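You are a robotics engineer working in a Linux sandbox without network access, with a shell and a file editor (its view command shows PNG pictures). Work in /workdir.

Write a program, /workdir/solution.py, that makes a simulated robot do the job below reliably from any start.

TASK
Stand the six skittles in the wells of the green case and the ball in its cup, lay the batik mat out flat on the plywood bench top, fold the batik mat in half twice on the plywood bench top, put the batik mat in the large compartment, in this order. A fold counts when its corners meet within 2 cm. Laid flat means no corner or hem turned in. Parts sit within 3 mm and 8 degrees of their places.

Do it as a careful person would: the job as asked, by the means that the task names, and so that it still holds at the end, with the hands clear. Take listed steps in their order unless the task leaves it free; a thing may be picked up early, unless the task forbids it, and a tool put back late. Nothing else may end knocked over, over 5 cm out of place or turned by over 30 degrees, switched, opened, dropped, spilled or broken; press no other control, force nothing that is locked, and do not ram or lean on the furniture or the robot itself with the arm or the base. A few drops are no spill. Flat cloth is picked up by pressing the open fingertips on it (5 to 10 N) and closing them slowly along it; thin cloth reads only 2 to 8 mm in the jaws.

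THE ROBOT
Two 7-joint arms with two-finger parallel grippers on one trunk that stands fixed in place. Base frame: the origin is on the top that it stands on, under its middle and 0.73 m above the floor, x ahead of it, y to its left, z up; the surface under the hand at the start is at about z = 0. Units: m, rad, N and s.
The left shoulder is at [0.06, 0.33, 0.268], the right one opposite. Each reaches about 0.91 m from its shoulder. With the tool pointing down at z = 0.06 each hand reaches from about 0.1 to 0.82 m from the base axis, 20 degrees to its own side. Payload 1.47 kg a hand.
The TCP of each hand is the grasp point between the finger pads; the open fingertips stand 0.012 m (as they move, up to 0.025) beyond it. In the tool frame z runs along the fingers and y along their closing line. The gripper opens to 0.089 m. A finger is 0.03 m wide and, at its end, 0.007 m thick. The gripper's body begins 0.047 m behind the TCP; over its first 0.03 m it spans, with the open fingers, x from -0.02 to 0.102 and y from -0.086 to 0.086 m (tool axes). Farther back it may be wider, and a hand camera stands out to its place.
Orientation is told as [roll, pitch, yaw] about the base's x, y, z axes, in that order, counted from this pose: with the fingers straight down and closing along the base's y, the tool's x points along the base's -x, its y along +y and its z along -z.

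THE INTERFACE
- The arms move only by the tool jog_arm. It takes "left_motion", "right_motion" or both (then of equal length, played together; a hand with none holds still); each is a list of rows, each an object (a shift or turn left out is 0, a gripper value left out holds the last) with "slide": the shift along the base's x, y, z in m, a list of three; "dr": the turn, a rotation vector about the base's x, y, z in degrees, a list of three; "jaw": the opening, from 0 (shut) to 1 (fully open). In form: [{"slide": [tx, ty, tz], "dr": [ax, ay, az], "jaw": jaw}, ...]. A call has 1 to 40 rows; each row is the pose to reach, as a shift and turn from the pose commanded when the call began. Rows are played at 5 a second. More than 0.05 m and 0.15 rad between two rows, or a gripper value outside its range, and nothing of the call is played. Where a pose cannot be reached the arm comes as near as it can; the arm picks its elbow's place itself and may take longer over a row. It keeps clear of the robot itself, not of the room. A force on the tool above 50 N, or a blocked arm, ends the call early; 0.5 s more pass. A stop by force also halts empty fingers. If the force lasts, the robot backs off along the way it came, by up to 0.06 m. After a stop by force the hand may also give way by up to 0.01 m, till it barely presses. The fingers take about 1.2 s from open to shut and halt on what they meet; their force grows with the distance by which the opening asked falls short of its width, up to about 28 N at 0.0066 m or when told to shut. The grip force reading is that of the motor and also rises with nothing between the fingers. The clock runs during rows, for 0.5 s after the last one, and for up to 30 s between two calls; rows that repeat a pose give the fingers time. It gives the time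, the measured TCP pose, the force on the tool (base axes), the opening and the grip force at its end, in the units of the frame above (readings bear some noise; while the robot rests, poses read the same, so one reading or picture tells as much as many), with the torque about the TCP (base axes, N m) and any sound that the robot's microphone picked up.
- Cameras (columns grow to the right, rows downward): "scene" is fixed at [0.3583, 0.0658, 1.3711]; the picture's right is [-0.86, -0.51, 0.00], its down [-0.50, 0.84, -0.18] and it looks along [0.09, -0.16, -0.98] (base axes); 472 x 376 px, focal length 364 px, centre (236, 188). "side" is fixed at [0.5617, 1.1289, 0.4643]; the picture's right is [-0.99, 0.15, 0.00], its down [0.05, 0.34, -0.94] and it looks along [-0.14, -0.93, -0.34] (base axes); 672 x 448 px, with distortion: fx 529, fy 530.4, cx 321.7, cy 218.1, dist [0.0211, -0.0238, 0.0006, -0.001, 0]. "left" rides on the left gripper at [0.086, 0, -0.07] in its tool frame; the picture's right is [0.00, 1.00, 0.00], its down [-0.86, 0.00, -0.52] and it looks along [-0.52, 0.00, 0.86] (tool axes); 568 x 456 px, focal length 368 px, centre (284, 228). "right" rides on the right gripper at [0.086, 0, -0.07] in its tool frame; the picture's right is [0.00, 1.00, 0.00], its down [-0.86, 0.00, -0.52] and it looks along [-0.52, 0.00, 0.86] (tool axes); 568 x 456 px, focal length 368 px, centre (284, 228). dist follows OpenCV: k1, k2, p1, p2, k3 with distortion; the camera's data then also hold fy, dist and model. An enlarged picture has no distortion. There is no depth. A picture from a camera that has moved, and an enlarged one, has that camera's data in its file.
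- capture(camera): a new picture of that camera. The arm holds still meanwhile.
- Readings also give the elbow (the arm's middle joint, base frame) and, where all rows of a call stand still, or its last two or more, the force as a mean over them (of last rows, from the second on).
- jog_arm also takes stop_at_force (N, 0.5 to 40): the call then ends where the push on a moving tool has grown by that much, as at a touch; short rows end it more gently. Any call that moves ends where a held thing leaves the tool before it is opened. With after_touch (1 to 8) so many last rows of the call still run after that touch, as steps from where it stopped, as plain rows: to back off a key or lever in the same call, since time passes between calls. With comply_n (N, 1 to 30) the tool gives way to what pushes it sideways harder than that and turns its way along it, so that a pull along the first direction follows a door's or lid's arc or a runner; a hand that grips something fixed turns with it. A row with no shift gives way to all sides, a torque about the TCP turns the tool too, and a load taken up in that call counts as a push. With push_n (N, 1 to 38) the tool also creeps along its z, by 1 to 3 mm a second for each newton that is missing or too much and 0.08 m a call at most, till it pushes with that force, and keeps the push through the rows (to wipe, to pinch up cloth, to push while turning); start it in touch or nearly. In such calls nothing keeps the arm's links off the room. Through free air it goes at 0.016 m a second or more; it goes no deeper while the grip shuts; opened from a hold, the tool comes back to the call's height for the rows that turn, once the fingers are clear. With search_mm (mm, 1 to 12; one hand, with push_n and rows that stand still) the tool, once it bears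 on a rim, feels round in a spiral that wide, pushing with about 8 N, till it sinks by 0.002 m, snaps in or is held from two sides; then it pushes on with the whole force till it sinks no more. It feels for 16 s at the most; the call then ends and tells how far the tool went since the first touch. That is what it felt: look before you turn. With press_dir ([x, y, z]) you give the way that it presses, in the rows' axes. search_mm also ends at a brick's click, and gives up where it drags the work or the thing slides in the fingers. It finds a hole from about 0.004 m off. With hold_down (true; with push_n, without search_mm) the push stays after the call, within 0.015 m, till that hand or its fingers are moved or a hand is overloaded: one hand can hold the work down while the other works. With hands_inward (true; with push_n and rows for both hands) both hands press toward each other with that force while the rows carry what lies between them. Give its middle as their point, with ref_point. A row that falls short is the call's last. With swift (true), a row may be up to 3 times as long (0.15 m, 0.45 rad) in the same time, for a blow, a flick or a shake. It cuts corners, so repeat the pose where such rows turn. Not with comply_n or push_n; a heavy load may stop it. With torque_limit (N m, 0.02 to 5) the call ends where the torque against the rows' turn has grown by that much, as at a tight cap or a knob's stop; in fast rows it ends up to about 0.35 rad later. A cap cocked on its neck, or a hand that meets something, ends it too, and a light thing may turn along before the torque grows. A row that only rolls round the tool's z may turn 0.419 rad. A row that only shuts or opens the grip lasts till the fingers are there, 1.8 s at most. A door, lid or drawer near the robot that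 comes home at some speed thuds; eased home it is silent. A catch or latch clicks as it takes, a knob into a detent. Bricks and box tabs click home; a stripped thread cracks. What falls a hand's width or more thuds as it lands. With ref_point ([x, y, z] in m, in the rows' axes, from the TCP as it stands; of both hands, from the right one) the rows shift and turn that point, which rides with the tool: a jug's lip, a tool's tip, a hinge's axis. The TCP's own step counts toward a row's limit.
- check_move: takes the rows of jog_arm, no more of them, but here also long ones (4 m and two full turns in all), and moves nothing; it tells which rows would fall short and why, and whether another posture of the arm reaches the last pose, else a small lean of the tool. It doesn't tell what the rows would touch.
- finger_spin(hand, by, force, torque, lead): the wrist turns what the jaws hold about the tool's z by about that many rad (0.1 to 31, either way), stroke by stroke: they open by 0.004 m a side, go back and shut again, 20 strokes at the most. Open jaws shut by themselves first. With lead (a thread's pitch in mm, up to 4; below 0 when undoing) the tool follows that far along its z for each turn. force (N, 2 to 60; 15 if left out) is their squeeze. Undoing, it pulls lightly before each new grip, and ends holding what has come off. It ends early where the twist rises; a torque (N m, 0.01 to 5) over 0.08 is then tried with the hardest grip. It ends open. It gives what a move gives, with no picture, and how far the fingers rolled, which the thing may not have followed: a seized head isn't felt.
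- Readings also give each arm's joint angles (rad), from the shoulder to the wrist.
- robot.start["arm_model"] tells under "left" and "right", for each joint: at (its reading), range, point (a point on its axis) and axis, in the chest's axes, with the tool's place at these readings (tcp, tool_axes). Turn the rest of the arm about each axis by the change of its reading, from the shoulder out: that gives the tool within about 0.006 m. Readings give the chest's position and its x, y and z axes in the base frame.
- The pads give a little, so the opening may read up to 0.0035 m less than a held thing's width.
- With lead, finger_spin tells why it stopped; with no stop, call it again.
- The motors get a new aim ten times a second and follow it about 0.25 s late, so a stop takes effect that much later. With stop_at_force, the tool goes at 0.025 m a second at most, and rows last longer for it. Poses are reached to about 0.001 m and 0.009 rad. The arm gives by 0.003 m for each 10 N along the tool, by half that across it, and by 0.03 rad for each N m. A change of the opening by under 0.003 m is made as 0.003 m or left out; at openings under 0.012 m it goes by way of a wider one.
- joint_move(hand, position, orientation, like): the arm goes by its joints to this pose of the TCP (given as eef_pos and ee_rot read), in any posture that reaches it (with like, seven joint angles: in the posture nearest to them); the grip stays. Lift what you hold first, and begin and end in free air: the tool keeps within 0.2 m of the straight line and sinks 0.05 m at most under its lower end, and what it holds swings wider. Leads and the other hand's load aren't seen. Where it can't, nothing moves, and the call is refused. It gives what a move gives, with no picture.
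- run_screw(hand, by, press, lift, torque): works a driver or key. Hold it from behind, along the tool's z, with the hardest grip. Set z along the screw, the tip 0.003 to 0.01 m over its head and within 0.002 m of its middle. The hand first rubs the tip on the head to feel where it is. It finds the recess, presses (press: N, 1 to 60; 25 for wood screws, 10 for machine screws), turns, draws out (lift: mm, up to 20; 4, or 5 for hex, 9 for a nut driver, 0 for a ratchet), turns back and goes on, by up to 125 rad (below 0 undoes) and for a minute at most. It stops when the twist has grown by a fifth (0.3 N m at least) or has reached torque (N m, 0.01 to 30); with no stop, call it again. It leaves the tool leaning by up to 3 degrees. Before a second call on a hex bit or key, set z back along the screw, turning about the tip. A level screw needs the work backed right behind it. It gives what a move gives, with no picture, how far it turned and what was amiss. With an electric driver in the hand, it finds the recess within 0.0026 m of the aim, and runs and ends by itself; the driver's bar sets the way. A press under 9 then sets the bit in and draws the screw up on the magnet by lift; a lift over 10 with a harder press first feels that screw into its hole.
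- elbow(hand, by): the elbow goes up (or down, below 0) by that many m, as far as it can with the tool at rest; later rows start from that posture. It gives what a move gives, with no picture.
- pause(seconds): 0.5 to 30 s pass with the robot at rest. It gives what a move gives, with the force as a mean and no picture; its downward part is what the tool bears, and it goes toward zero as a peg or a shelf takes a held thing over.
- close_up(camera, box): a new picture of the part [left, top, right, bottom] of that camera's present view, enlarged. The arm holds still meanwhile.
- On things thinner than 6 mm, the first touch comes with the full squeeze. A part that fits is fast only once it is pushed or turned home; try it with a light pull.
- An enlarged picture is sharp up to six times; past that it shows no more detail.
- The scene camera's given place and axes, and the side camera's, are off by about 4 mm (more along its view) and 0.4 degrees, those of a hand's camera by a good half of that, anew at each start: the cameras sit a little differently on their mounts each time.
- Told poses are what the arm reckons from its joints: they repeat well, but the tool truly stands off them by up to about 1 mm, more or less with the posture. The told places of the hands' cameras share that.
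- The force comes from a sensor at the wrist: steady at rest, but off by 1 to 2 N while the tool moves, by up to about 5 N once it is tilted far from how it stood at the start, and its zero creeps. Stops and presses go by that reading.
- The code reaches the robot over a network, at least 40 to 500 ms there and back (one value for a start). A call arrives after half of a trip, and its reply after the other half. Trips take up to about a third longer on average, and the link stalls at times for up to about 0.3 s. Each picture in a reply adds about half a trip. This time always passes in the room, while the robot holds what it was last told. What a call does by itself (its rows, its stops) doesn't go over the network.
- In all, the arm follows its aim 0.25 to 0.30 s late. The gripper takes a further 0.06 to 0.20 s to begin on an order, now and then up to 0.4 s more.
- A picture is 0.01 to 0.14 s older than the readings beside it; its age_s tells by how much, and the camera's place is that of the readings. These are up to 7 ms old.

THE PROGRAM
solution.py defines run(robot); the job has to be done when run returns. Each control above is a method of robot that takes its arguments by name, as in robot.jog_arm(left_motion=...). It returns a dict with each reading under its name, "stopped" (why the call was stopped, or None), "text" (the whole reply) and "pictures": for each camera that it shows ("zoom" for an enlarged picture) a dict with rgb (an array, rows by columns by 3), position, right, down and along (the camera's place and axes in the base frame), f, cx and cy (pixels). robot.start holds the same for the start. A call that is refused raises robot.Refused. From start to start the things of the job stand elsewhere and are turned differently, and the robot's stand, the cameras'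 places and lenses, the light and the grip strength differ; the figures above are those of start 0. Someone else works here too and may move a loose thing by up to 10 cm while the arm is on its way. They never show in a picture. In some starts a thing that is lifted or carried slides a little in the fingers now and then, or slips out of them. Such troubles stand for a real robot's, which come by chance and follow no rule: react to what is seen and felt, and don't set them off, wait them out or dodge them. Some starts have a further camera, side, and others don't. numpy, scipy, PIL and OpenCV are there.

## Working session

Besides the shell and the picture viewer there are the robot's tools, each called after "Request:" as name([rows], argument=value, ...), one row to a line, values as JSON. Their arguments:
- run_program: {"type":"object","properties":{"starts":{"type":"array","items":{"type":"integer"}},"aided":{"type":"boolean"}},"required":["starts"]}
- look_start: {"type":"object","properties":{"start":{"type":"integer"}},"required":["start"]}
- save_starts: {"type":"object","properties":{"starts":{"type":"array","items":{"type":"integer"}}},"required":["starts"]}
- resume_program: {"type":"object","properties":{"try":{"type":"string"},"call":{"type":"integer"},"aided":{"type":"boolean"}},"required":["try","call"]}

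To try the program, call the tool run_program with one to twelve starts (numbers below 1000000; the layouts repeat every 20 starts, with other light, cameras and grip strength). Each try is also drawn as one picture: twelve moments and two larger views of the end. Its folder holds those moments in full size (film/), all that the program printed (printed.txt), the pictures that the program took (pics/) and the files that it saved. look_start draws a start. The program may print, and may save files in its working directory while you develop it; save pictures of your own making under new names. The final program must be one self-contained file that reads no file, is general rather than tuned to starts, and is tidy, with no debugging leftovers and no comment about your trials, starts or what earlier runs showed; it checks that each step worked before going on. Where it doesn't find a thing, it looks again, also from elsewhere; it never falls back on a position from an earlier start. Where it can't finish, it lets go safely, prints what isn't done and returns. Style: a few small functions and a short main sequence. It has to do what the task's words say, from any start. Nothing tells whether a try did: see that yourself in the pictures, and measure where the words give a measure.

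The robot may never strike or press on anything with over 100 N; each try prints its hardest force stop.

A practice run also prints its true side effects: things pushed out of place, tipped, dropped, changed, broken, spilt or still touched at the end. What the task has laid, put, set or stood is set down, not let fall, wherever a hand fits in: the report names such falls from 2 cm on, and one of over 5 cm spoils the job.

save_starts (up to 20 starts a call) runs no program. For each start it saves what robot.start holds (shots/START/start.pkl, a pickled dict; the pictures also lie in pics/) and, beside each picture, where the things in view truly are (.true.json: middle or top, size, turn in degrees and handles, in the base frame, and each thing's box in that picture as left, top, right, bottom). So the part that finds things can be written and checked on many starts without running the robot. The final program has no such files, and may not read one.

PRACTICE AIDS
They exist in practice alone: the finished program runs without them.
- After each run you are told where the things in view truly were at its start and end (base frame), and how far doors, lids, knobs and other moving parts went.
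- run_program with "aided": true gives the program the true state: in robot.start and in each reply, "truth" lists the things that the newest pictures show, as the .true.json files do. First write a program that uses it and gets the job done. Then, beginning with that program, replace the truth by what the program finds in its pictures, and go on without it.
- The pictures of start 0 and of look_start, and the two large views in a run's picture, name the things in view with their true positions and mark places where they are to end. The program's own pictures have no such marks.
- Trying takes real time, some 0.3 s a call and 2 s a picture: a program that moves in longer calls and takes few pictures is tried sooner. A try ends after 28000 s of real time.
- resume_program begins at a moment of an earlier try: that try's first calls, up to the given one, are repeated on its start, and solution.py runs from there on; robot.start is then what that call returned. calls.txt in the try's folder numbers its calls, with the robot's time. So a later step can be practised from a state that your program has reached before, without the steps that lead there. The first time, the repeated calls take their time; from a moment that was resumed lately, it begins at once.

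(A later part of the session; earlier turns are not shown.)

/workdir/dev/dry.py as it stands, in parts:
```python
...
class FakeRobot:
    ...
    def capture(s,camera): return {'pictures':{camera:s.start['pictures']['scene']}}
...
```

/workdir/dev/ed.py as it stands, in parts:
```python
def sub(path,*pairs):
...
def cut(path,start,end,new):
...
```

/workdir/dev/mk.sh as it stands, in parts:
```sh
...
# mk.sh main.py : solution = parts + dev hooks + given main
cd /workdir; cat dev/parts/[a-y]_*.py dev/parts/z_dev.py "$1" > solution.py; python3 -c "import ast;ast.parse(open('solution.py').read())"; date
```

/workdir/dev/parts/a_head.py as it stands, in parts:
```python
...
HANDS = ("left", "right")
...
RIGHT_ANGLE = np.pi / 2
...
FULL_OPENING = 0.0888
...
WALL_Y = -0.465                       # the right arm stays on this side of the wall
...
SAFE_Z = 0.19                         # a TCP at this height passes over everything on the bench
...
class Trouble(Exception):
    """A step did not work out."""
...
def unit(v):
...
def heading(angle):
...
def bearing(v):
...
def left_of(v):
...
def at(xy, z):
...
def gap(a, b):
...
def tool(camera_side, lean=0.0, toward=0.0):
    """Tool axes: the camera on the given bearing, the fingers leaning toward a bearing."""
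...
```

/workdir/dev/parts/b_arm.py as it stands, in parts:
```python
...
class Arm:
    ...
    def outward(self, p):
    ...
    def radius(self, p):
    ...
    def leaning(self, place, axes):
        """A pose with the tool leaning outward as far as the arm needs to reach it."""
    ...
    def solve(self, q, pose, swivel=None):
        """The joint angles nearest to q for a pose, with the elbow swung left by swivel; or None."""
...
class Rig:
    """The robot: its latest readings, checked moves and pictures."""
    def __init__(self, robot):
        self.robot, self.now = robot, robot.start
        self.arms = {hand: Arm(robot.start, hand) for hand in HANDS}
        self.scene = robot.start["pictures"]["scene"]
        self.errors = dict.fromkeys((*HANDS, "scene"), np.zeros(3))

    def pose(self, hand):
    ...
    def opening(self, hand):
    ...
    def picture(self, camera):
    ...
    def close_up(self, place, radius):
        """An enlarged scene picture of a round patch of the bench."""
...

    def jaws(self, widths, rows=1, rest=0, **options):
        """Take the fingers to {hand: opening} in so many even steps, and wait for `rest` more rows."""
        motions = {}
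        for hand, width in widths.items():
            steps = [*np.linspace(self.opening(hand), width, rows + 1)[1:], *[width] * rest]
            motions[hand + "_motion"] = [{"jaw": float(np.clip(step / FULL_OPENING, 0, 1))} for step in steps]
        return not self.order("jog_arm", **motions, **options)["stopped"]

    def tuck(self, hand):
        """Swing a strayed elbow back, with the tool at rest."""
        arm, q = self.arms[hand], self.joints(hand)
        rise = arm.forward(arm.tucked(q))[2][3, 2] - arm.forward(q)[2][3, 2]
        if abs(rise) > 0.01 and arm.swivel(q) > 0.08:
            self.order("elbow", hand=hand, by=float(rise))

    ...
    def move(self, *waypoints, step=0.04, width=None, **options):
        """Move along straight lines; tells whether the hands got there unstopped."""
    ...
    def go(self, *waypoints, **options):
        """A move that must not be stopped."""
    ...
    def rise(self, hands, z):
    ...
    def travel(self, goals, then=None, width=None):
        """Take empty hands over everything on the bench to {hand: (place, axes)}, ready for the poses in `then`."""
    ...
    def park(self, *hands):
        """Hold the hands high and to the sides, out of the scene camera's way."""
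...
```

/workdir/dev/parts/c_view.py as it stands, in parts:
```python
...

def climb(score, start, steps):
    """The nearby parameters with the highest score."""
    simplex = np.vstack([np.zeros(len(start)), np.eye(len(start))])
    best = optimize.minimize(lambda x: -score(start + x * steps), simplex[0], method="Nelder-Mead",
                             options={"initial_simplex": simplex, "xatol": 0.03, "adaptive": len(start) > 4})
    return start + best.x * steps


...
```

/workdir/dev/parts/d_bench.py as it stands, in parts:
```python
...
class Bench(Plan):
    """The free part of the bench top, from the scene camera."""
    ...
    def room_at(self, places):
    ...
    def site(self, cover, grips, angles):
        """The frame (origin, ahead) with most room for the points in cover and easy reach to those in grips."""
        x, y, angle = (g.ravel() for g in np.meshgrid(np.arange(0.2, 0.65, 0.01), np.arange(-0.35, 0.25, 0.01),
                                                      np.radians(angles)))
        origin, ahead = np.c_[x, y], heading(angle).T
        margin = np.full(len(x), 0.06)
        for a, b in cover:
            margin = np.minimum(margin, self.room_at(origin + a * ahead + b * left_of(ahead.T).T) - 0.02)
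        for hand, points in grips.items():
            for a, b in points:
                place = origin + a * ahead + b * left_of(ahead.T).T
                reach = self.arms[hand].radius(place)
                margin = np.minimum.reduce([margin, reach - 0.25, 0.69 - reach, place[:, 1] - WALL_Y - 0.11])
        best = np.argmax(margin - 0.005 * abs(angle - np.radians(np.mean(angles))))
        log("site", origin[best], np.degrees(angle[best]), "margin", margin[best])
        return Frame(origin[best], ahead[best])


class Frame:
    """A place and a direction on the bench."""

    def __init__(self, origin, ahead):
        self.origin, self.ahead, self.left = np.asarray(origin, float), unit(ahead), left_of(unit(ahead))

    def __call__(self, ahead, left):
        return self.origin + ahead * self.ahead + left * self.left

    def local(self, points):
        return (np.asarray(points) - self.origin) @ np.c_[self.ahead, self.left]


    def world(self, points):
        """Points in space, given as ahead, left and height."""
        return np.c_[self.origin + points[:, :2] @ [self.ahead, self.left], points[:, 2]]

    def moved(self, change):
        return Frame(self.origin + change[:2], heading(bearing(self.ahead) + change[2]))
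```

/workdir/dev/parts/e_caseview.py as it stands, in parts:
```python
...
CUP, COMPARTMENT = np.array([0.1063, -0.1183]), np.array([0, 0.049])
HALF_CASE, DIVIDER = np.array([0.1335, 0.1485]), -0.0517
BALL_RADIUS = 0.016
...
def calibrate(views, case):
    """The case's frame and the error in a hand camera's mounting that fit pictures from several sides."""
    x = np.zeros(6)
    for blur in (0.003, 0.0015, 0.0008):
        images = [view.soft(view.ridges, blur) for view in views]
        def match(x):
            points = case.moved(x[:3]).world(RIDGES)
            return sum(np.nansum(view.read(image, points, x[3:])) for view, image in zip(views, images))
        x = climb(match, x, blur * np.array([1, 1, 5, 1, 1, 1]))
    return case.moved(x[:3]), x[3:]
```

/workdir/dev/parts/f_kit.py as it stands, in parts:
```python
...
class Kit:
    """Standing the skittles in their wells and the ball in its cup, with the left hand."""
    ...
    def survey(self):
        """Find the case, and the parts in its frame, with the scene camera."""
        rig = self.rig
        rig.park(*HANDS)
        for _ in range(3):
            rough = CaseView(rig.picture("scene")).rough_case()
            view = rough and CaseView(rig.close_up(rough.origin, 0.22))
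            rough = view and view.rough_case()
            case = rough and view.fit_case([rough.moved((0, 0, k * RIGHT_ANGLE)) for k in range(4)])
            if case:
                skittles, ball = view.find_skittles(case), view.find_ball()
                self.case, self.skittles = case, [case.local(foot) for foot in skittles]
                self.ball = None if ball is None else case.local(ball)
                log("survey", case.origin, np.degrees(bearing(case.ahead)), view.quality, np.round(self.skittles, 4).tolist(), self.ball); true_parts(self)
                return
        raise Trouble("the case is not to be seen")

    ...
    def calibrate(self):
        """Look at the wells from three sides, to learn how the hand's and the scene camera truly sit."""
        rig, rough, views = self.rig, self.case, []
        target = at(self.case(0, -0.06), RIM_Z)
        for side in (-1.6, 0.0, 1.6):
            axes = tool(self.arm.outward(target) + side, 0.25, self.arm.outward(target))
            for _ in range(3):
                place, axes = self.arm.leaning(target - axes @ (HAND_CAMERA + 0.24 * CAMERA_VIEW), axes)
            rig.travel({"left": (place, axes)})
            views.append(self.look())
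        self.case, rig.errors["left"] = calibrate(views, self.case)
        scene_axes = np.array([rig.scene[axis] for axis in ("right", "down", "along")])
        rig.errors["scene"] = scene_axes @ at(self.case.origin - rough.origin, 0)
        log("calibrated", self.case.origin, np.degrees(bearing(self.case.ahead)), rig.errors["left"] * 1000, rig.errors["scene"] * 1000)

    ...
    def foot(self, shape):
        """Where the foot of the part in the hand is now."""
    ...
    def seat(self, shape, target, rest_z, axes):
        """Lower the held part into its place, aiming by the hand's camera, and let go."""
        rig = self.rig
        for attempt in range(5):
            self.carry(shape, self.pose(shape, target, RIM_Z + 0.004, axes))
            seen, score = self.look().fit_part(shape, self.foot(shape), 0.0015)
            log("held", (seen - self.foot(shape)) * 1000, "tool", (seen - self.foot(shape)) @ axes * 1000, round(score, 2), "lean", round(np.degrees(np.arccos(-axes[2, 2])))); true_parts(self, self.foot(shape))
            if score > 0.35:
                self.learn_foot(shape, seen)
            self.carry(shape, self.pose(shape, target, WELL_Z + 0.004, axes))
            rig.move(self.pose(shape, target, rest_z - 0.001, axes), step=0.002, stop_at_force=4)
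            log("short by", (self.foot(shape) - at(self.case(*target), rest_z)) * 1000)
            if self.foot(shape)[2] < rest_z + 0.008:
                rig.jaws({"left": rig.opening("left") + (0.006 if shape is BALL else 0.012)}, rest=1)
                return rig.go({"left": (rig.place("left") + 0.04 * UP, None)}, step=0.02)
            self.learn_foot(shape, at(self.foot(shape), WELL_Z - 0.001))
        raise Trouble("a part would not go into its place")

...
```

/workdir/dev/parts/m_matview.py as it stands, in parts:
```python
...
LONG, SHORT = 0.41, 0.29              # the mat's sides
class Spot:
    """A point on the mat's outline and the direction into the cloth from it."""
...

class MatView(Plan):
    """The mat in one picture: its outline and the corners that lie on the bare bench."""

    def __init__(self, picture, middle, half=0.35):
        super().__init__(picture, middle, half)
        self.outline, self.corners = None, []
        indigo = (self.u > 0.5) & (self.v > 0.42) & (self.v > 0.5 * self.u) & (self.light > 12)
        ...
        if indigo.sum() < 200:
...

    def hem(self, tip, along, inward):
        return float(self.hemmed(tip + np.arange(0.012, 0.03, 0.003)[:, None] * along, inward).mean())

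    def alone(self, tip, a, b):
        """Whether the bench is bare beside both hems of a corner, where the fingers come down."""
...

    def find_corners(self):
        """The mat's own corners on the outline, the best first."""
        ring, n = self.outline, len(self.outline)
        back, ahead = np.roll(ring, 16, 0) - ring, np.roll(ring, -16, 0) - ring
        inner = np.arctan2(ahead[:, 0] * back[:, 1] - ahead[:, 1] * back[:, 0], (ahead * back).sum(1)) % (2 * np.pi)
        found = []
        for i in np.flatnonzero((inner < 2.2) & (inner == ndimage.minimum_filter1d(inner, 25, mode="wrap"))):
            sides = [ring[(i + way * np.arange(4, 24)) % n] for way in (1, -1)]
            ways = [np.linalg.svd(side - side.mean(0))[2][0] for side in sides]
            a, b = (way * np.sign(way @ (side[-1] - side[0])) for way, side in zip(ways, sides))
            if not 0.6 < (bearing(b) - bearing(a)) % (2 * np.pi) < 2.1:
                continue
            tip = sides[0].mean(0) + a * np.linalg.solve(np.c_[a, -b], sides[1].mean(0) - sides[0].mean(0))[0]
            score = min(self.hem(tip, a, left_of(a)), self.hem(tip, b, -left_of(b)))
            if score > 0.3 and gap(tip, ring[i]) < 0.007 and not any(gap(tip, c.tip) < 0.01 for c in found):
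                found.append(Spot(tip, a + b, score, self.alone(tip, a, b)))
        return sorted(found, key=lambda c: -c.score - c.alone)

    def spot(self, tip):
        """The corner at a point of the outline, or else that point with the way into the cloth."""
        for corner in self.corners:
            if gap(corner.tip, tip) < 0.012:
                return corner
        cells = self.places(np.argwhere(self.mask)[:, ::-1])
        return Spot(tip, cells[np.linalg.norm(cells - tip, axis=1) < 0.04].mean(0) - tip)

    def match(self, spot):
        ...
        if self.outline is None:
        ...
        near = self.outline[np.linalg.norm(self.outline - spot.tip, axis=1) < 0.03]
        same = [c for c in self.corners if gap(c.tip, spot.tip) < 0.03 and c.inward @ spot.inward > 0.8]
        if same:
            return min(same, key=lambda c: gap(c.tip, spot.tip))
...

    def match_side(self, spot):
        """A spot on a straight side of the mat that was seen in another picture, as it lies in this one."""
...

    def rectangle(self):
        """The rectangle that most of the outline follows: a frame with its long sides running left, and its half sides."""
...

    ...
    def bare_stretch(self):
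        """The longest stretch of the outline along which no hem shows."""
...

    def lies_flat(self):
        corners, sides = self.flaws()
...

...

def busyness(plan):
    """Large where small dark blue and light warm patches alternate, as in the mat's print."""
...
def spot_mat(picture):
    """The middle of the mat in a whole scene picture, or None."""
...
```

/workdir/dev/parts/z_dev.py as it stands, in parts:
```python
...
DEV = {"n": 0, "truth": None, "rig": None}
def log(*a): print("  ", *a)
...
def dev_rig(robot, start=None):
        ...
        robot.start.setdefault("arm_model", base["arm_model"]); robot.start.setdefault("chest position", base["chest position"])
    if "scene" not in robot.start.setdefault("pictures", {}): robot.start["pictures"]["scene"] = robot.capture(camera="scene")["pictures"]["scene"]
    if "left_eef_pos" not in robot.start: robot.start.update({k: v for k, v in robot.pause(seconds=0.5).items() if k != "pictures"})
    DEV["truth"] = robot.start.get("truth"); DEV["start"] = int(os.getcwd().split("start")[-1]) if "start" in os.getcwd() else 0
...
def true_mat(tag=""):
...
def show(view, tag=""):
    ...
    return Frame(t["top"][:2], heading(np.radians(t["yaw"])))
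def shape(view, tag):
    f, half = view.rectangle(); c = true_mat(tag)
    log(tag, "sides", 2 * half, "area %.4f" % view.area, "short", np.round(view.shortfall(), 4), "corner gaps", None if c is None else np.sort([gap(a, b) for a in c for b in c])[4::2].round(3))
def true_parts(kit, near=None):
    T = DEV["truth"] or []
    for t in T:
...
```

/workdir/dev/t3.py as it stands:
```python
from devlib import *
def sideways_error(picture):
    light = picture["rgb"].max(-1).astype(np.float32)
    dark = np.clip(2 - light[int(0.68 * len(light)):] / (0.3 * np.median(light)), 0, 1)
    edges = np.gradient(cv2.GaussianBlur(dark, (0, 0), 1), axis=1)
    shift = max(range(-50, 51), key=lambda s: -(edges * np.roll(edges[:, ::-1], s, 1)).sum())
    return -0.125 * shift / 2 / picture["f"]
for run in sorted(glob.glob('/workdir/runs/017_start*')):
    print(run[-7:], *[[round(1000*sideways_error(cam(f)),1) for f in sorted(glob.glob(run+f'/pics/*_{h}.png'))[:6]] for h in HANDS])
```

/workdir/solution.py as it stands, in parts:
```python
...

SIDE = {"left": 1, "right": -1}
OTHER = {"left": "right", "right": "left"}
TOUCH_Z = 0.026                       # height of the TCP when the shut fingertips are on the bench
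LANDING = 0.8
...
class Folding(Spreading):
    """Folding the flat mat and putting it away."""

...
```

```bash
cd /workdir/dev; cp -r parts parts_old; python3 - <<'E'
from ed import *
sub('parts/c_view.py',('''def climb(score''','''def sideways_error(picture):
    """How far a hand's camera sits to the side of its told place, from the mirror line of the fingers."""
    light = picture["rgb"].max(-1).astype(np.float32)
    dark = np.clip(2 - light[int(0.68 * len(light)):] / (0.3 * np.median(light)), 0, 1)
    edges = np.gradient(cv2.GaussianBlur(dark, (0, 0), 1), axis=1)
    shift = min(range(-50, 51), key=lambda s: (edges * np.roll(edges[:, ::-1], s, 1)).sum())
    return np.array([-0.125 * shift / 2 / picture["f"], 0, 0])


def climb(score'''))
sub('parts/b_arm.py',('''        self.errors = dict.fromkeys((*HANDS, "scene"), np.zeros(3))
''','''        self.errors = {"scene": np.zeros(3), **{hand: sideways_error(robot.start["pictures"][hand]) for hand in HANDS}}
'''))
cut('parts/b_arm.py','    def jaws(self','    def tuck(self','''    def jaws(self, widths, rows=1, rest=0, shifts=None, **options):
        """Take the fingers to {hand: opening}, and the hands along by {hand: shift}, in even steps; then rest."""
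        motions = {}
        for hand, width in widths.items():
            now, shift = self.opening(hand), shifts[hand] if shifts else np.zeros(3)
            motions[hand + "_motion"] = [
                {"jaw": float(np.clip((now + t * (width - now)) / FULL_OPENING, 0, 1)), "slide": (t * shift).tolist()}
                for t in np.minimum(np.arange(1, rows + rest + 1) / rows, 1)]
        return not self.order("jog_arm", **motions, **options)["stopped"]

''')
sub('parts/e_caseview.py',("    x = np.zeros(6)\n","    x = np.zeros(6)\n"))
sub('parts/f_kit.py',('''        self.case, rig.errors["left"] = calibrate(views, self.case)
''','''        self.case, error = calibrate(views, self.case)
        rig.errors["left"] = rig.errors["left"] + error
'''))
sub('parts/z_dev.py',('''    if "scene" not in robot.start.setdefault("pictures", {}): robot.start["pictures"]["scene"] = robot.capture(camera="scene")["pictures"]["scene"]
''','''    for c in ("scene", *HANDS):
        if c not in robot.start.setdefault("pictures", {}): robot.start["pictures"][c] = robot.capture(camera=c)["pictures"][c]
'''))
cut('parts/d_bench.py','        for hand, points in grips.items():','class Frame','''        for hand, points in grips.items():
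            for a, b in points:
                place = origin + a * ahead + b * left_of(ahead.T).T
                own, other = (self.arms[h].radius(place) for h in (hand, OTHER[hand]))
                margin = np.minimum.reduce([margin, own - 0.25, 0.69 - own, other - 0.3, place[:, 1] - WALL_Y - 0.11])
        best = np.argmax(margin - 0.02 * abs(angle - np.radians(angles[0])))
        log("site", origin[best], np.degrees(angle[best]), "margin", margin[best])
        return Frame(origin[best], ahead[best])


''')
sub('parts/d_bench.py',('''easy reach to those in grips."""''','''easy reach to those in grips.

        The first of the angles is preferred."""'''),('''self.left]


    def world''','''self.left]

    def world'''))
sub('parts/a_head.py',('UP = ','SIDE = {"left": 1, "right": -1}\nOTHER = {"left": "right", "right": "left"}\nUP = '))
cut('parts/m_matview.py','    def find_corners(self):','    def spot(self','''    def find_corners(self):
        """The corners of the outline, those that best show themselves as the mat's own first."""
        ring, n = self.outline, len(self.outline)
        back, ahead = np.roll(ring, 22, 0) - ring, np.roll(ring, -22, 0) - ring
        inner = np.arctan2(ahead[:, 0] * back[:, 1] - ahead[:, 1] * back[:, 0], (ahead * back).sum(1)) % (2 * np.pi)
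        found = []
        for i in np.flatnonzero((inner < 2.3) & (inner == ndimage.minimum_filter1d(inner, 35, mode="wrap"))):
            fits = [self.fit_corner([ring[(i + way * np.arange(skip, skip + 20)) % n] for way in (1, -1)], ring[i])
                    for skip in (4, 13)]
            best = max(filter(None, fits), key=lambda corner: corner.score, default=None)
            if best and not any(gap(best.tip, corner.tip) < 0.015 for corner in found):
                found.append(best)
        return sorted(found, key=lambda corner: -corner.score - corner.alone)

    def fit_corner(self, sides, apex):
        """The corner between two pieces of the outline that lead away from its apex, or None."""
        ways = [np.linalg.svd(side - side.mean(0))[2][0] for side in sides]
        a, b = (way * np.sign(way @ (side[-1] - side[0])) for way, side in zip(ways, sides))
        if not 0.6 < (bearing(b) - bearing(a)) % (2 * np.pi) < 2.1:
            return None
        tip = sides[0].mean(0) + a * np.linalg.solve(np.c_[a, -b], sides[1].mean(0) - sides[0].mean(0))[0]
        score = min(self.hemmed(sides[0][2:], left_of(a)).mean(), self.hemmed(sides[1][2:], -left_of(b)).mean())
        if gap(tip, apex) < 0.02:
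            return Spot(tip + max((apex - tip) @ unit(a + b), 0) * unit(a + b), a + b, score, self.alone(tip, a, b))

''')
cut('parts/m_matview.py','    def hem(self, tip','    def alone(','')
sub('parts/m_matview.py',("            if gap(corner.tip, tip) < 0.012:","            if gap(corner.tip, tip) < 0.012:"),
("and c.inward @ spot.inward > 0.8]","and c.inward @ spot.inward > 0.8\n                and c.score > spot.score - 0.6]"),
('''    def rectangle(self):''','''    def match_end(self, spot):
        """The middle of an end of the mat that was seen in another picture, as it lies in this one."""
        end = self.match_side(spot)
        if end is None:
            return None
        depth, along = ((self.outline - end.tip) @ np.c_[spot.inward, left_of(spot.inward)]).T
        sides = [along[(abs(depth - 0.05) < 0.02) & (abs(along - way * spot.half_width) < 0.025)] for way in (1, -1)]
        if min(map(len, sides)) < 15:
            return None
        return End(end.tip + np.mean([np.median(side) for side in sides]) * left_of(spot.inward), spot.inward, spot.half_width)

    def rectangle(self):'''),
('''class MatView(Plan):''','''class End(Spot):
    """The middle of an end of the flat or folded mat."""

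    def __init__(self, tip, inward, half_width):
        super().__init__(tip, inward)
        self.half_width = half_width


class MatView(Plan):'''))
cut('parts/m_matview.py','    def lies_flat(self):','def busyness','''    def lies_open(self):
        """Whether the mat is spread out, though a corner or a hem may be turned in."""
        return self.area > 0.8 * LONG * SHORT and gap(2 * self.rectangle()[1], (SHORT, LONG)) < 0.045

    def lies_flat(self, slack=1):
        corners, sides = self.flaws()
        return (self.area > 0.96 * LONG * SHORT and max(corners.max(), sides) < 0.012 * slack
                and self.bare_stretch() < 0.04 * slack)

    def lies_folded(self, short, long):
        """Whether the layers lie so evenly that the outline is a rectangle with these sides."""
        corners, sides = self.flaws()
        return abs(2 * self.rectangle()[1] - (short, long)).max() < 0.012 and max(corners.max(), sides) < 0.015


''')
E
cat > parts/n_cloth.py <<'E'


# ---------------------------------------------------------------- handling the mat

TOUCH_Z = 0.026                       # height of the TCP when the shut fingertips are on the bench
UNROLL_Z = 0.06                       # a hem that is let go this high unrolls and falls flat


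class Pinch:
    """A small loop of cloth at a corner. One finger comes down outside it, the other so deep inside.

    camera is the side of the closing line that the hand's camera is on, 1 for left and -1 for right.
    facing is the way into the cloth, as ahead and left of the site, when both hands carry the mat."""

    find, creep, thinnest = staticmethod(MatView.match), 0.0, 0.0014

    def __init__(self, spot, camera, depth=0.034, facing=None):
        self.spot, self.camera, self.depth, self.facing = spot, camera, depth, facing

    def width(self):
        return self.depth + 0.009

    def place(self):
        return self.spot.tip + (self.depth - self.width() / 2) * self.spot.inward

    def axes(self, inward):
        return tool(bearing(inward) + self.camera * RIGHT_ANGLE)

    def pose(self, z):
        return at(self.place(), z), self.axes(self.spot.inward)


class HemPinch(Pinch):
    """A pinch across a straight hem."""

    find = staticmethod(MatView.match_side)


class StackPinch(Pinch):
    """A pinch across an end of the folded mat. The inner finger stays put, so that the outer one gathers all layers."""

    find, creep, thinnest = staticmethod(MatView.match_end), 0.5, 0.004


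class RidgePinch(Pinch):
    """A pinch with both fingers on the cloth, which raises a ridge that runs in from the middle of an end."""

    find, offset = staticmethod(MatView.match_end), 0.0

    def width(self):
        return 0.04

    def place(self):
        return self.spot.tip + self.depth * self.spot.inward + self.offset

    def axes(self, inward):
        return tool(bearing(self.camera * inward))


class Cloth:
    """Taking, carrying and letting go of the mat."""

    def __init__(self, rig):
        self.rig, self.held, self.last_seen = rig, {}, None
        self.bench = self.site = self.lanes = None

    def choose_sites(self):
        """Find room to spread the mat, and for each hand a lane to draw it out along."""
        bench = self.bench = Bench(self.rig, self.rig.picture("scene"))
        a, b = SHORT / 2 + 0.015, LONG / 2
        cover = [(i * a, j * b) for i in (-1, 0, 1) for j in (-1, -0.5, 0, 0.5, 1)]
        grips = {hand: [(i * a, s * (b - 0.015)) for i in (-1, 1)] for hand, s in SIDE.items()}
        self.site, self.lanes = bench.site(cover, grips, [25, *range(0, 65, 5)]), {}
        for hand, s in SIDE.items():
            cover = [(i * w, s * (0.24 - t)) for t, w in ((0, 0.03), (0.15, 0.07), (0.3, 0.1), (0.48, 0.06)) for i in (-1, 1)]
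            grips = {hand: [(0, s * 0.24), (0, -s * 0.2)], OTHER[hand]: [(0, -s * 0.17)]}
            self.lanes[hand] = bench.site(cover, grips, [5, *range(-20, 31, 5)])

    def look(self, around=None):
        """The mat in an enlarged scene picture."""
        for _ in range(4):
            if around is None:
                around = spot_mat(self.rig.picture("scene"))
            if around is not None:
                view = MatView(self.rig.close_up(around, 0.27), around)
                show(view)
                if view.outline is not None and view.whole:
                    return view
                around = None if view.outline is None else view.middle
        raise Trouble("the mat is not to be seen")

    def look_from(self, hand, spot, find):
        """A spot of the mat as the hand's own camera finds it."""
        seen = find(MatView(self.rig.picture(hand), spot.tip, 0.19), spot)
        if seen is None:
            raise Trouble("the mat is no longer where it was")
        log("take", hand, spot.tip, "->", seen.tip, round(np.degrees(bearing(seen.inward))), round(seen.score, 2), seen.alone)
        return seen

    def reaches(self, hand, spot):
        return (0.24 < self.rig.arms[hand].radius(spot.tip) < 0.7 and spot.tip[1] > WALL_Y + 0.09
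                and self.bench.room_at(spot.tip) > 0.035)

    def twist(self, hand, pinch):
        place, axes = pinch.pose(0)
        return abs(self.rig.arms[hand].twist(place, bearing(axes[:, 0])))

    def easier(self, hand, pinch, bias=0.0):
        """The pinch with the camera on the side that twists the wrist less, by more than the bias."""
        if self.twist(hand, pinch) > RIGHT_ANGLE + bias:
            pinch.camera *= -1
        return pinch

    def squeeze(self, pinches):
        """Press the open fingers on the bench and close them along it; tells which hands caught too little."""
        rig = self.rig
        widths = {hand: pinch.width() for hand, pinch in pinches.items()}
        rig.go(*({hand: pinch.pose(z) for hand, pinch in pinches.items()} for z in (0.055, TOUCH_Z + 0.004)),
               step=0.03, width=max(widths.values()))
        rig.jaws(widths, rest=3, push_n=7)
        for _ in range(5):
            shifts = {hand: at(pinch.creep * max(rig.opening(hand) - 0.006, 0) * pinch.spot.inward, 0)
                      for hand, pinch in pinches.items()}
            if rig.jaws(dict.fromkeys(pinches, 0.0), int(1 + max(map(rig.opening, pinches)) / 0.006), 2, shifts, push_n=7):
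                break
        rig.move({hand: (at(rig.place(hand), 0.05), None) for hand in pinches})
        return [hand for hand, pinch in pinches.items() if not self.holds(hand, pinch.thinnest)]

    def holds(self, hand, thinnest=0.0007):
        return thinnest < self.rig.opening(hand) < 0.022

    def take(self, pinches):
        """Pinch up the mat at {hand: pinch}."""
        rig = self.rig
        pinches = {hand: self.easier(hand, pinch, 0.9) for hand, pinch in pinches.items()}
        rig.travel({hand: pinch.pose(0.17) for hand, pinch in pinches.items()},
                   {hand: [pinch.pose(z) for z in (0.1, 0.02, 0.1, 0.17)] for hand, pinch in pinches.items()}, 0.04)
        for _ in range(5):
            for hand, pinch in pinches.items():
                pinch.spot = self.look_from(hand, pinch.spot, pinch.find)
            self.held.update(pinches)
            pinches = {hand: pinches[hand] for hand in self.squeeze(pinches)}
            if not pinches:
                return
            self.let_go(*pinches, height=0.17)
            for pinch in pinches.values():
                pinch.depth += 0.004
        raise Trouble("the mat could not be pinched")

    def carry(self, *waypoints, **options):
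        self.rig.go(*waypoints, **options)
        if not all(map(self.holds, self.held)):
            raise Trouble("the mat slipped out of the fingers")

    def let_go(self, *hands, height=SAFE_Z):
        """Open the fingers close over the bench and lift them out."""
        rig = self.rig
        if any(rig.place(hand)[2] > UNROLL_Z + 0.02 for hand in hands):
            rig.move({hand: (at(rig.place(hand), UNROLL_Z), None) for hand in hands})
        rig.jaws({hand: self.held.pop(hand).width() for hand in hands}, rows=3)
        rig.rise(hands, height)

    def press(self, spots, depths):
        """Press the shut fingertips on the cloth at {hand: spot}, so far in from the hem."""
        rig = self.rig
        pinches = {hand: self.easier(hand, Pinch(spot, 1)) for hand, spot in spots.items()}
        def over(depth, z):
            return {hand: (at(spot.tip + depth * spot.inward, z), pinches[hand].axes(spot.inward)) for hand, spot in spots.items()}
        rig.travel(over(depths[0], 0.06), {hand: [pose] for hand, pose in over(depths[-1], 0.02).items()}, 0.0)
        for depth in depths:
            rig.go(over(depth, 0.048), over(depth, TOUCH_Z + 0.006), step=0.02)
            rig.jaws(dict.fromkeys(spots, 0.0), rest=12, push_n=10)
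            rig.go(over(depth, 0.048))

    def span(self):
        return gap(self.rig.place("left"), self.rig.place("right"))

    def both(self, ahead, span, z):
        """Both hands over the site, so far apart."""
        site, poses = self.site, {}
        for hand, s in SIDE.items():
            pinch = self.held[hand]
            inward = site(*(pinch.facing or (0, -s))) - site.origin
            poses[hand] = self.rig.arms[hand].leaning(at(site(ahead, s * span / 2), z), pinch.axes(inward))
        return poses

    def stretch(self):
        """Lift the mat between both hands and draw them apart till it is taut; gives their distance."""
        span = min(self.span(), 0.42) - 0.02
        self.rig.rise(HANDS, 0.12)
        self.carry(self.both(0, span, 0.3))
        self.rig.move(self.both(0, 0.48, 0.3), stop_at_force=3)
        log("span", self.span())
        true_mat()
        return self.span()

    def lay(self, span, drop, way, end, low=UNROLL_Z):
        """Draw the mat that hangs so far down between both hands onto the site, moving ahead (1) or back (-1)."""
        def short_of(distance, z):
            return self.both(end - way * distance, span, z)
        self.carry(short_of(drop + 0.04, drop + 0.05))
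        self.carry(short_of(drop + 0.04, drop + 0.033), short_of(drop - 0.025, drop + 0.005),
                   short_of(0.015, low + 0.01), short_of(0, low), step=0.025)
E
cat > parts/o_spread.py <<'E'


class Spreading(Cloth):
    """Laying the mat out flat."""

    def sides(self, view):
        """The mat's rectangle, with its long sides running left as nearly like those of the site as can be."""
        frame, half = view.rectangle()
        return Frame(frame.origin, frame.ahead * np.sign(frame.ahead @ self.site.ahead)), half

    def trail(self, hand):
        """Let the mat hang from one hand and draw it out along the bench."""
        arm, lane, s = self.rig.arms[hand], self.lanes[hand], SIDE[hand]
        def pose(place, z, lean=0.0):
            return {hand: (at(place, z), tool(arm.outward(place), lean, arm.outward(place)))}
        self.rig.rise([hand], 0.16)
        self.held[hand] = Pinch(self.held[hand].spot, s)
        self.carry(pose(lane.origin, 0.36, 0.2), pose(lane(0, -s * 0.2), 0.51, 0.8), pose(lane(0, s * 0.05), 0.27),
                   {hand: (at(lane(0, s * 0.24), 0.1), self.held[hand].axes(-s * lane.left))})

    def put_down(self, span):
        """Lay the mat down from both hands, its lower end pointing away from the robot."""
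        self.rig.rise(HANDS, 0.12)
        self.lay(span, 0.235, -1, -0.12, 0.05)

    def set_down(self):
        """After a mishap: draw out on the bench what the hands still hold, and take them away."""
        rig = self.rig
        for hand in [hand for hand in self.held if not self.holds(hand)]:
            del self.held[hand]
            rig.jaws({hand: 0.05})
            rig.park(hand)
        if any(rig.place(hand)[2] > UNROLL_Z + 0.02 for hand in self.held):
            if len(self.held) == 2:
                self.put_down(min(self.span(), 0.35))
            else:
                self.trail(*self.held)
        if self.held:
            self.let_go(*self.held)

    def first_pinch(self, view):
        """The hand and the pinch to begin with: a corner if one lies free, else a hem far from the middle."""
        order = np.argsort(-np.linalg.norm(view.outline - view.middle, axis=1))
        for spot in [c for c in view.corners if c.clean] + [view.spot(tip) for tip in view.outline[order[::20]]]:
            for hand in sorted(HANDS, key=lambda hand: self.rig.arms[hand].radius(spot.tip)):
                if self.reaches(hand, spot):
                    return hand, self.easier(hand, Pinch(spot, 1))
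        raise Trouble("no hem of the mat can be reached")

    def tail(self, holder):
        """The spot of a trailed mat that is to be taken next, and how far it lies from the holding hand."""
        view, hand = self.look(self.lanes[holder].origin), self.rig.place(holder)[:2]
        reach = np.linalg.norm(view.outline - hand, axis=1)
        corners = [c for c in view.corners if c.score > 0.8 and gap(c.tip, hand) > reach.max() - (0.1 if c.clean else 0.03)]
        spot = max(corners, key=lambda c: gap(c.tip, hand) + 0.1 * c.clean, default=view.spot(view.outline[reach.argmax()]))
        log("tail", spot.tip, spot.score, spot.alone, gap(spot.tip, hand))
        return spot, gap(spot.tip, hand)

    def take_peak(self, span):
        """With a diagonal held, lay the mat down so that its other corners stick out, and change to one."""
        self.put_down(span)
        view = self.look(self.site(-0.04, 0))
        choices = [(gap(c.tip, self.rig.place(OTHER[hand])[:2]), hand, c) for c in view.corners for hand in HANDS
                   if self.reaches(hand, c) and self.site.local(c.tip)[0] > -0.02]
        choices = [choice for choice in choices if choice[0] > SHORT + 0.02]
        if choices:
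            _, hand, corner = max(choices, key=lambda choice: choice[0] + 0.2 * choice[2].score + 0.05 * choice[2].alone)
            self.let_go(hand)
            self.take({hand: Pinch(corner, SIDE[hand], facing=(-1, -SIDE[hand]))})
            return hand

    def find_edge(self, view):
        """Go from corner to corner till the hands hold the ends of a long edge; gives their distance."""
        holder, pinch = self.first_pinch(view)
        self.take({holder: pinch})
        for _ in range(5):
            self.trail(holder)
            tail, length = self.tail(holder)
            holder = OTHER[holder]
            self.take({holder: Pinch(tail, SIDE[holder])})
            if length > 0.35:
                span = self.stretch()
                if span > LONG + 0.005:
                    holder = self.take_peak(span - 0.03) or holder
                    span = self.stretch()
                if abs(span - LONG + 0.03) < 0.035:
                    return span
                self.put_down(span - 0.03)
            self.let_go(OTHER[holder])
            self.rig.park(OTHER[holder])
        raise Trouble("no edge of the mat could be found")

    def take_edge(self, view):
        """Take the better long edge of a mat that lies open; gives the way to draw it, or None if none is in reach."""
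        frame, (short, long) = self.sides(view)
        outline = frame.local(view.outline)
        def flaws(way):
            hem = np.linspace((way * short, -long), (way * short, long), 21)
            gaps = np.linalg.norm(hem[:, None] - outline, axis=2).min(1)
            return gaps.max() + gaps.mean() - 0.02 * view.hemmed(frame.world(np.c_[hem, gaps])[:, :2], -way * frame.ahead).mean()
        for way in sorted((1, -1), key=flaws):
            spots = {hand: Spot(frame(way * short, s * (long - 0.045)), -way * frame.ahead) for hand, s in SIDE.items()}
            if frame.ahead @ self.site.ahead > 0.6 and all(self.reaches(*item) for item in spots.items()):
                self.take({hand: HemPinch(spot, way, 0.03, (-way, 0)) for hand, spot in spots.items()})
                return way

    def smooth(self, view):
        """Press out the bows that pinches leave in the corners."""
        frame, (short, long) = self.sides(view)
        for way in (1, -1):
            spots = {}
            for hand, s in SIDE.items():
                corner, inward = frame(way * short, s * long), unit(-way * frame.ahead - s * frame.left)
                spots[hand] = Spot(corner + np.linalg.norm(view.outline - corner, axis=1).min() * inward, inward)
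            self.press({hand: spot for hand, spot in spots.items() if self.reaches(hand, spot)}, (0.028, 0.014))

    def flatten(self, view):
        """Take the mat by a long edge, draw it onto the site and smooth its corners."""
        self.choose_sites()
        way = view.lies_open() and self.take_edge(view)
        span = self.stretch() if way else self.find_edge(view)
        self.lay(span - 0.01, 0.275, way or 1, (way or 1) * 0.125)
        true_mat("laid")
        self.let_go(*HANDS)
        self.rig.park(*HANDS)
        view = self.look(self.site.origin)
        shape(view, "spread")
        if view.lies_flat(slack=2):
            self.smooth(view)
E
cat > parts/p_fold.py <<'E'


class Folding(Spreading):
    """Folding the flat mat and putting it away."""

    def fold_lengthwise(self, view):
        """Lift the mat by its long middle line, so that the long edges meet, and draw it down again."""
        frame, (short, long) = self.sides(view)
        pinches = {hand: RidgePinch(End(frame(0, s * long), -s * frame.left, short), s, 0.024) for hand, s in SIDE.items()}
        for pinch in pinches.values():
            pinch.offset = 0.0035 * frame.ahead       # the lower half takes the longer way round the crease
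        self.take(pinches)
        self.carry({hand: (at(self.rig.place(hand), 0.175), None) for hand in HANDS}, step=0.02)
        self.lay(self.span() - 0.002, 0.127, -1, -0.04, 0.036)
        self.let_go(*HANDS)

    def fold_across(self, view):
        """Turn the right end of the folded mat over onto its left end."""
        frame, (short, long) = self.sides(view)
        pinch = StackPinch(End(frame(0, -long), frame.left, short), -1, 0.03)
        self.take({"right": pinch})
        start, target = self.rig.place("right")[:2], End(pinch.spot.tip + 2 * long * frame.left, -frame.left, short)
        def arc(*stations):
            end = target.tip + (pinch.depth + 0.011) * target.inward
            return ({"right": (at(start + share * (end - start), z), None)} for share, z in stations)
        self.carry(*arc((0.2, 0.11), (0.5, 0.17), (0.7, 0.16)), step=0.025)
        target = self.look_from("right", target, MatView.match_end)
        self.carry(*arc((0.9, 0.11), (1.0, 0.07)), step=0.02)
        true_mat("held")
        self.let_go("right")

    def put_away(self, view, case):
        """Take the folded mat by its last crease and draw it over the case's wall into the compartment."""
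        arm, (frame, (short, long)) = self.rig.arms["left"], self.sides(view)
        pinch = StackPinch(End(frame(0, -long), frame.left, short), -1, 0.04)
        self.take({"left": pinch})
        middle = case(*COMPARTMENT)
        drawn = case.ahead * np.sign(case.ahead @ (arm.shoulder[:2] - middle))
        pinch.camera = min((1, -1), key=lambda c: abs(arm.twist(middle, bearing(-drawn) + c * RIGHT_ANGLE)))
        drop = 2 * long - pinch.depth
        def short_of(distance, z):
            return {"left": arm.leaning(at(middle + (drop - long - 0.003 - distance) * drawn, z), pinch.axes(-drawn))}
        self.carry(*({"left": (at(frame(0, 0.05), z), None)} for z in (0.19, 0.31)))
        self.carry(short_of(drop + 0.045, 0.31), short_of(drop + 0.045, drop + 0.038))
        true_mat("hang")
        self.carry(short_of(drop - 0.01, drop + 0.015), short_of(0.015, 0.065), short_of(0, 0.055), step=0.025)
        true_mat("down")
        self.let_go("left")


def lies_inside(view, case):
    return (abs(case.local(view.outline) - COMPARTMENT) < HALF_COMPARTMENT + 0.002).all()
E
python3 - <<'E'
from ed import *
sub('parts/e_caseview.py',("HALF_CASE, DIVIDER = np.array([0.1335, 0.1485]), -0.0517","HALF_CASE, HALF_COMPARTMENT, DIVIDER = np.array([0.1335, 0.1485]), np.array([0.13, 0.097]), -0.0517"))
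cut('parts/z_dev.py','def shape(view','def true_parts','''def shape(view, tag):
    f, half = view.rectangle(); c = true_mat(tag); fl = view.flaws()
    log(tag, "sides", (2000 * half).round().astype(int), "area %.3f" % (view.area / LONG / SHORT), "flaws", (fl[0].ravel() * 1000).round().astype(int), round(fl[1] * 1000), "bare", round(1000 * view.bare_stretch()),
        "true", None if c is None else [(np.r_[f.local(p[:2]), p[2]] * 1000).round().astype(int).tolist() for p in c], "gaps", None if c is None else (1000 * np.sort([gap(a, b) for a in c for b in c])[4::2]).round().astype(int))
''')
sub('parts/f_kit.py',('''self.ball); true_parts(self)''','''self.ball)
                true_parts(self)'''),('''[2, 2])))); true_parts(self, self.foot(shape))''','''[2, 2]))))
            true_parts(self, self.foot(shape))'''))
E
cat > main_all.py <<'E'
def work(robot):
    rig = dev_rig(robot); kit = Kit(rig); notes = []
    kit.survey(); kit.calibrate()
    for _ in range(10):
        try: kit.step()
        except Trouble as t:
            log("Trouble", t); notes.append(str(t)[:40]); rig.jaws({"left": 0.045})
            if len(notes) > 2: return notes
        kit.survey()
        if kit.done(): notes.append("kit"); break
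    log("call", DEV["n"])
    mat = Folding(rig); mat.choose_sites()
    steps = ((mat.flatten, lambda v: v.lies_flat()), (mat.fold_lengthwise, lambda v: v.lies_folded(0.147, 0.412)),
             (mat.fold_across, lambda v: v.lies_folded(0.149, 0.21)), (lambda v: mat.put_away(v, kit.case), lambda v: lies_inside(v, kit.case)))
    view, done = mat.look(), 0
    while done < 4 and rig.now["clock"] < 900 and len(notes) < 14:
        step, check = steps[done]
        try: step(view)
        except Trouble as t:
            log("Trouble", t); notes.append("T:" + str(t)[:40])
            try: mat.set_down()
            except Trouble as t: log("Trouble", t); notes.append("TT:" + str(t)[:40]); break
        rig.park(*HANDS); view = mat.look(); shape(view, f"step{done}"); log("call", DEV["n"]); c = true_mat()
        g = (1000 * np.sort([gap(a, b) for a in c for b in c])[4::2]).round().astype(int)
        notes.append("SFGP"[done] + ("" if check(view) else "!") + (str(g[[0, 1, 5, 5][done]]) if done else ""))
        if done >= 2:
            rig.travel({"left": rig.arms["left"].leaning(at(view.middle, 0.2), tool(rig.arms["left"].outward(view.middle)))}); rig.picture("left"); rig.park("left")
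        if check(view): done += 1
        elif done == 3: break
        elif done and not steps[done - 1][1](view): done = 0
    return " ".join(notes) + f" t={rig.now['clock']}"
E
cat > dry1.py <<'E'
from dry import *
import devlib, traceback, time
class V:
    def __init__(s,f,half):
        s.f=f; s.half=np.array(half); c=s.half*[(1,1),(-1,1),(-1,-1),(1,-1)]; s.outline=np.array([f(*p) for a,b in zip(c,np.roll(c,1,0)) for p in np.linspace(a,b,50)])
    def rectangle(s): return s.f, s.half
    def hemmed(s,p,i): return np.full(len(p),rng.uniform())
devlib.show=devlib.true_mat=devlib.shape=lambda *a:None; S=[]; devlib.log=lambda *a:S.append(a) if a[0]=='site' else None
Cloth.look_from=lambda s,h,spot,f:spot
rng=np.random.default_rng(int(sys.argv[1])); holds=Cloth.holds; Cloth.holds=lambda s,h,t=0:holds(s,h)
def truth(n,name): return [t for t in json.load(open(f'/workdir/shots/{n}/pics/000_scene.true.json'))['things'] if name in t['name']][0]
for n in range(int(sys.argv[1])%2,20,2):
    t0=time.time(); r=FakeRobot(n); rig=Rig(r); stage='park'; S.clear()
    try:
        rig.park('right','left'); m=Folding(rig); m.choose_sites(); f=m.site
        c=spot_mat(rig.scene); a=rng.uniform(0,6.28); sp=Spot(c+0.09*heading(a),-heading(a))
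        h=[h for h in HANDS if m.reaches(h,sp)] or ['left']; h=h[0]; stage='take1'
        if not m.reaches(h,sp): sp=Spot(c,heading(a))
        m.take({h:m.easier(h,Pinch(sp,1))})
        for k in range(2):
            stage=f'trail{k}'+h; m.trail(h); L=m.lanes[h]; h=OTHER[h]; stage=f'tail{k}'+h
            m.take({h:Pinch(Spot(L(rng.uniform(-.05,.05),SIDE[h]*0.18),heading(bearing(-SIDE[h]*L.left)+rng.uniform(-.8,.8))),SIDE[h])})
            if k==0: m.let_go(OTHER[h]); rig.park(OTHER[h])
        stage='stretch'; r.limit=0.46; s=m.stretch(); stage='lay diag'; m.put_down(0.45)
        h=HANDS[n//2%2]; stage='peak'+h; m.let_go(h); m.take({h:Pinch(Spot(f(0.1,SIDE[h]*0.09),-f.ahead),SIDE[h],facing=(-1,-SIDE[h]))})
        stage='stretch2'; r.limit=0.38; m.stretch(); stage='lay'; m.lay(0.38,0.275,1,0.125); m.let_go(*HANDS); rig.park(*HANDS)
        for k in range(3):
            stage='edge'; r.limit=0.32; way=m.take_edge(V(f,(0.145,0.205))); stage+=f'{way}stretch'; m.stretch(); stage+='lay'; m.lay(0.32,0.275,way,way*0.125); m.let_go(*HANDS); rig.park(*HANDS)
        stage='smooth'; m.smooth(V(f,(0.145,0.205))); rig.park(*HANDS)
        stage='fold1'; m.fold_lengthwise(V(f,(0.145,0.205))); rig.park(*HANDS)
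        stage='fold2'; m.fold_across(V(Frame(f(0.02,0),f.ahead),(0.073,0.205))); rig.park(*HANDS)
        t=truth(n,'case'); case=Frame(t['centre'][:2],heading(np.radians(t['yaw'])))
        stage='pack'; m.put_away(V(Frame(f(0.02,0.1),f.ahead),(0.074,0.105)),case); rig.park(*HANDS); stage='ok'
    except Exception as e: stage+=' '+repr(e)[:80]+traceback.format_exc().split('\n')[-4][:80]*(not isinstance(e,Trouble))
    print(n,stage,'worst %.3f'%r.worst,'swings',r.swings,'site',S[0][1],round(S[0][2]),'%.3f'%S[0][4],'lanes %.3f %.3f'%(S[1][4],S[2][4]),'%.0fs'%(time.time()-t0))
E
(python3 dry1.py 0 > o0.txt 2>&1 & python3 dry1.py 1 > o1.txt 2>&1; wait; cat o0.txt o1.txt)
```

```text
0 ok worst 0.025 swings 35 site [ 0.44 -0.05] 25 0.060 lanes 0.060 0.060 3s
2 ok worst 0.021 swings 35 site [ 0.43 -0.06] 25 0.046 lanes 0.060 0.060 3s
4 ok worst 0.014 swings 35 site [ 0.4  -0.09] 25 0.024 lanes 0.060 0.060 3s
6 ok worst 0.019 swings 35 site [ 0.39 -0.1 ] 25 0.013 lanes 0.054 0.053 3s
8 ok worst 0.019 swings 35 site [ 0.42 -0.07] 25 0.042 lanes 0.060 0.060 3s
10 ok worst 0.014 swings 35 site [ 0.39 -0.11] 25 0.005 lanes 0.049 0.042 3s
12 ok worst 0.019 swings 35 site [ 0.42 -0.07] 25 0.044 lanes 0.060 0.060 3s
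14 ok worst 0.029 swings 35 site [ 0.4 -0.1] 35 0.004 lanes 0.050 0.038 3s
16 ok worst 0.026 swings 35 site [ 0.42 -0.08] 25 0.035 lanes 0.060 0.060 3s
18 ok worst 0.019 swings 35 site [ 0.41 -0.08] 25 0.029 lanes 0.060 0.060 3s
1 ok worst 0.012 swings 35 site [ 0.38 -0.11] 25 -0.001 lanes 0.047 0.052 3s
3 ok worst 0.025 swings 35 site [ 0.42 -0.08] 25 0.035 lanes 0.060 0.060 3s
5 ok worst 0.026 swings 35 site [ 0.42 -0.08] 25 0.035 lanes 0.060 0.060 3s
7 ok worst 0.019 swings 35 site [ 0.41 -0.08] 25 0.034 lanes 0.060 0.060 3s
9 ok worst 0.016 swings 35 site [ 0.41 -0.08] 25 0.034 lanes 0.060 0.060 3s
11 ok worst 0.025 swings 35 site [ 0.42 -0.08] 25 0.035 lanes 0.060 0.060 3s
13 ok worst 0.026 swings 34 site [ 0.39 -0.11] 35 -0.003 lanes 0.038 0.047 3s
15 ok worst 0.025 swings 35 site [ 0.42 -0.08] 25 0.035 lanes 0.060 0.060 3s
17 ok worst 0.020 swings 35 site [ 0.42 -0.07] 25 0.043 lanes 0.060 0.060 3s
19 ok worst 0.022 swings 35 site [ 0.39 -0.09] 30 0.005 lanes 0.053 0.041 3s
```

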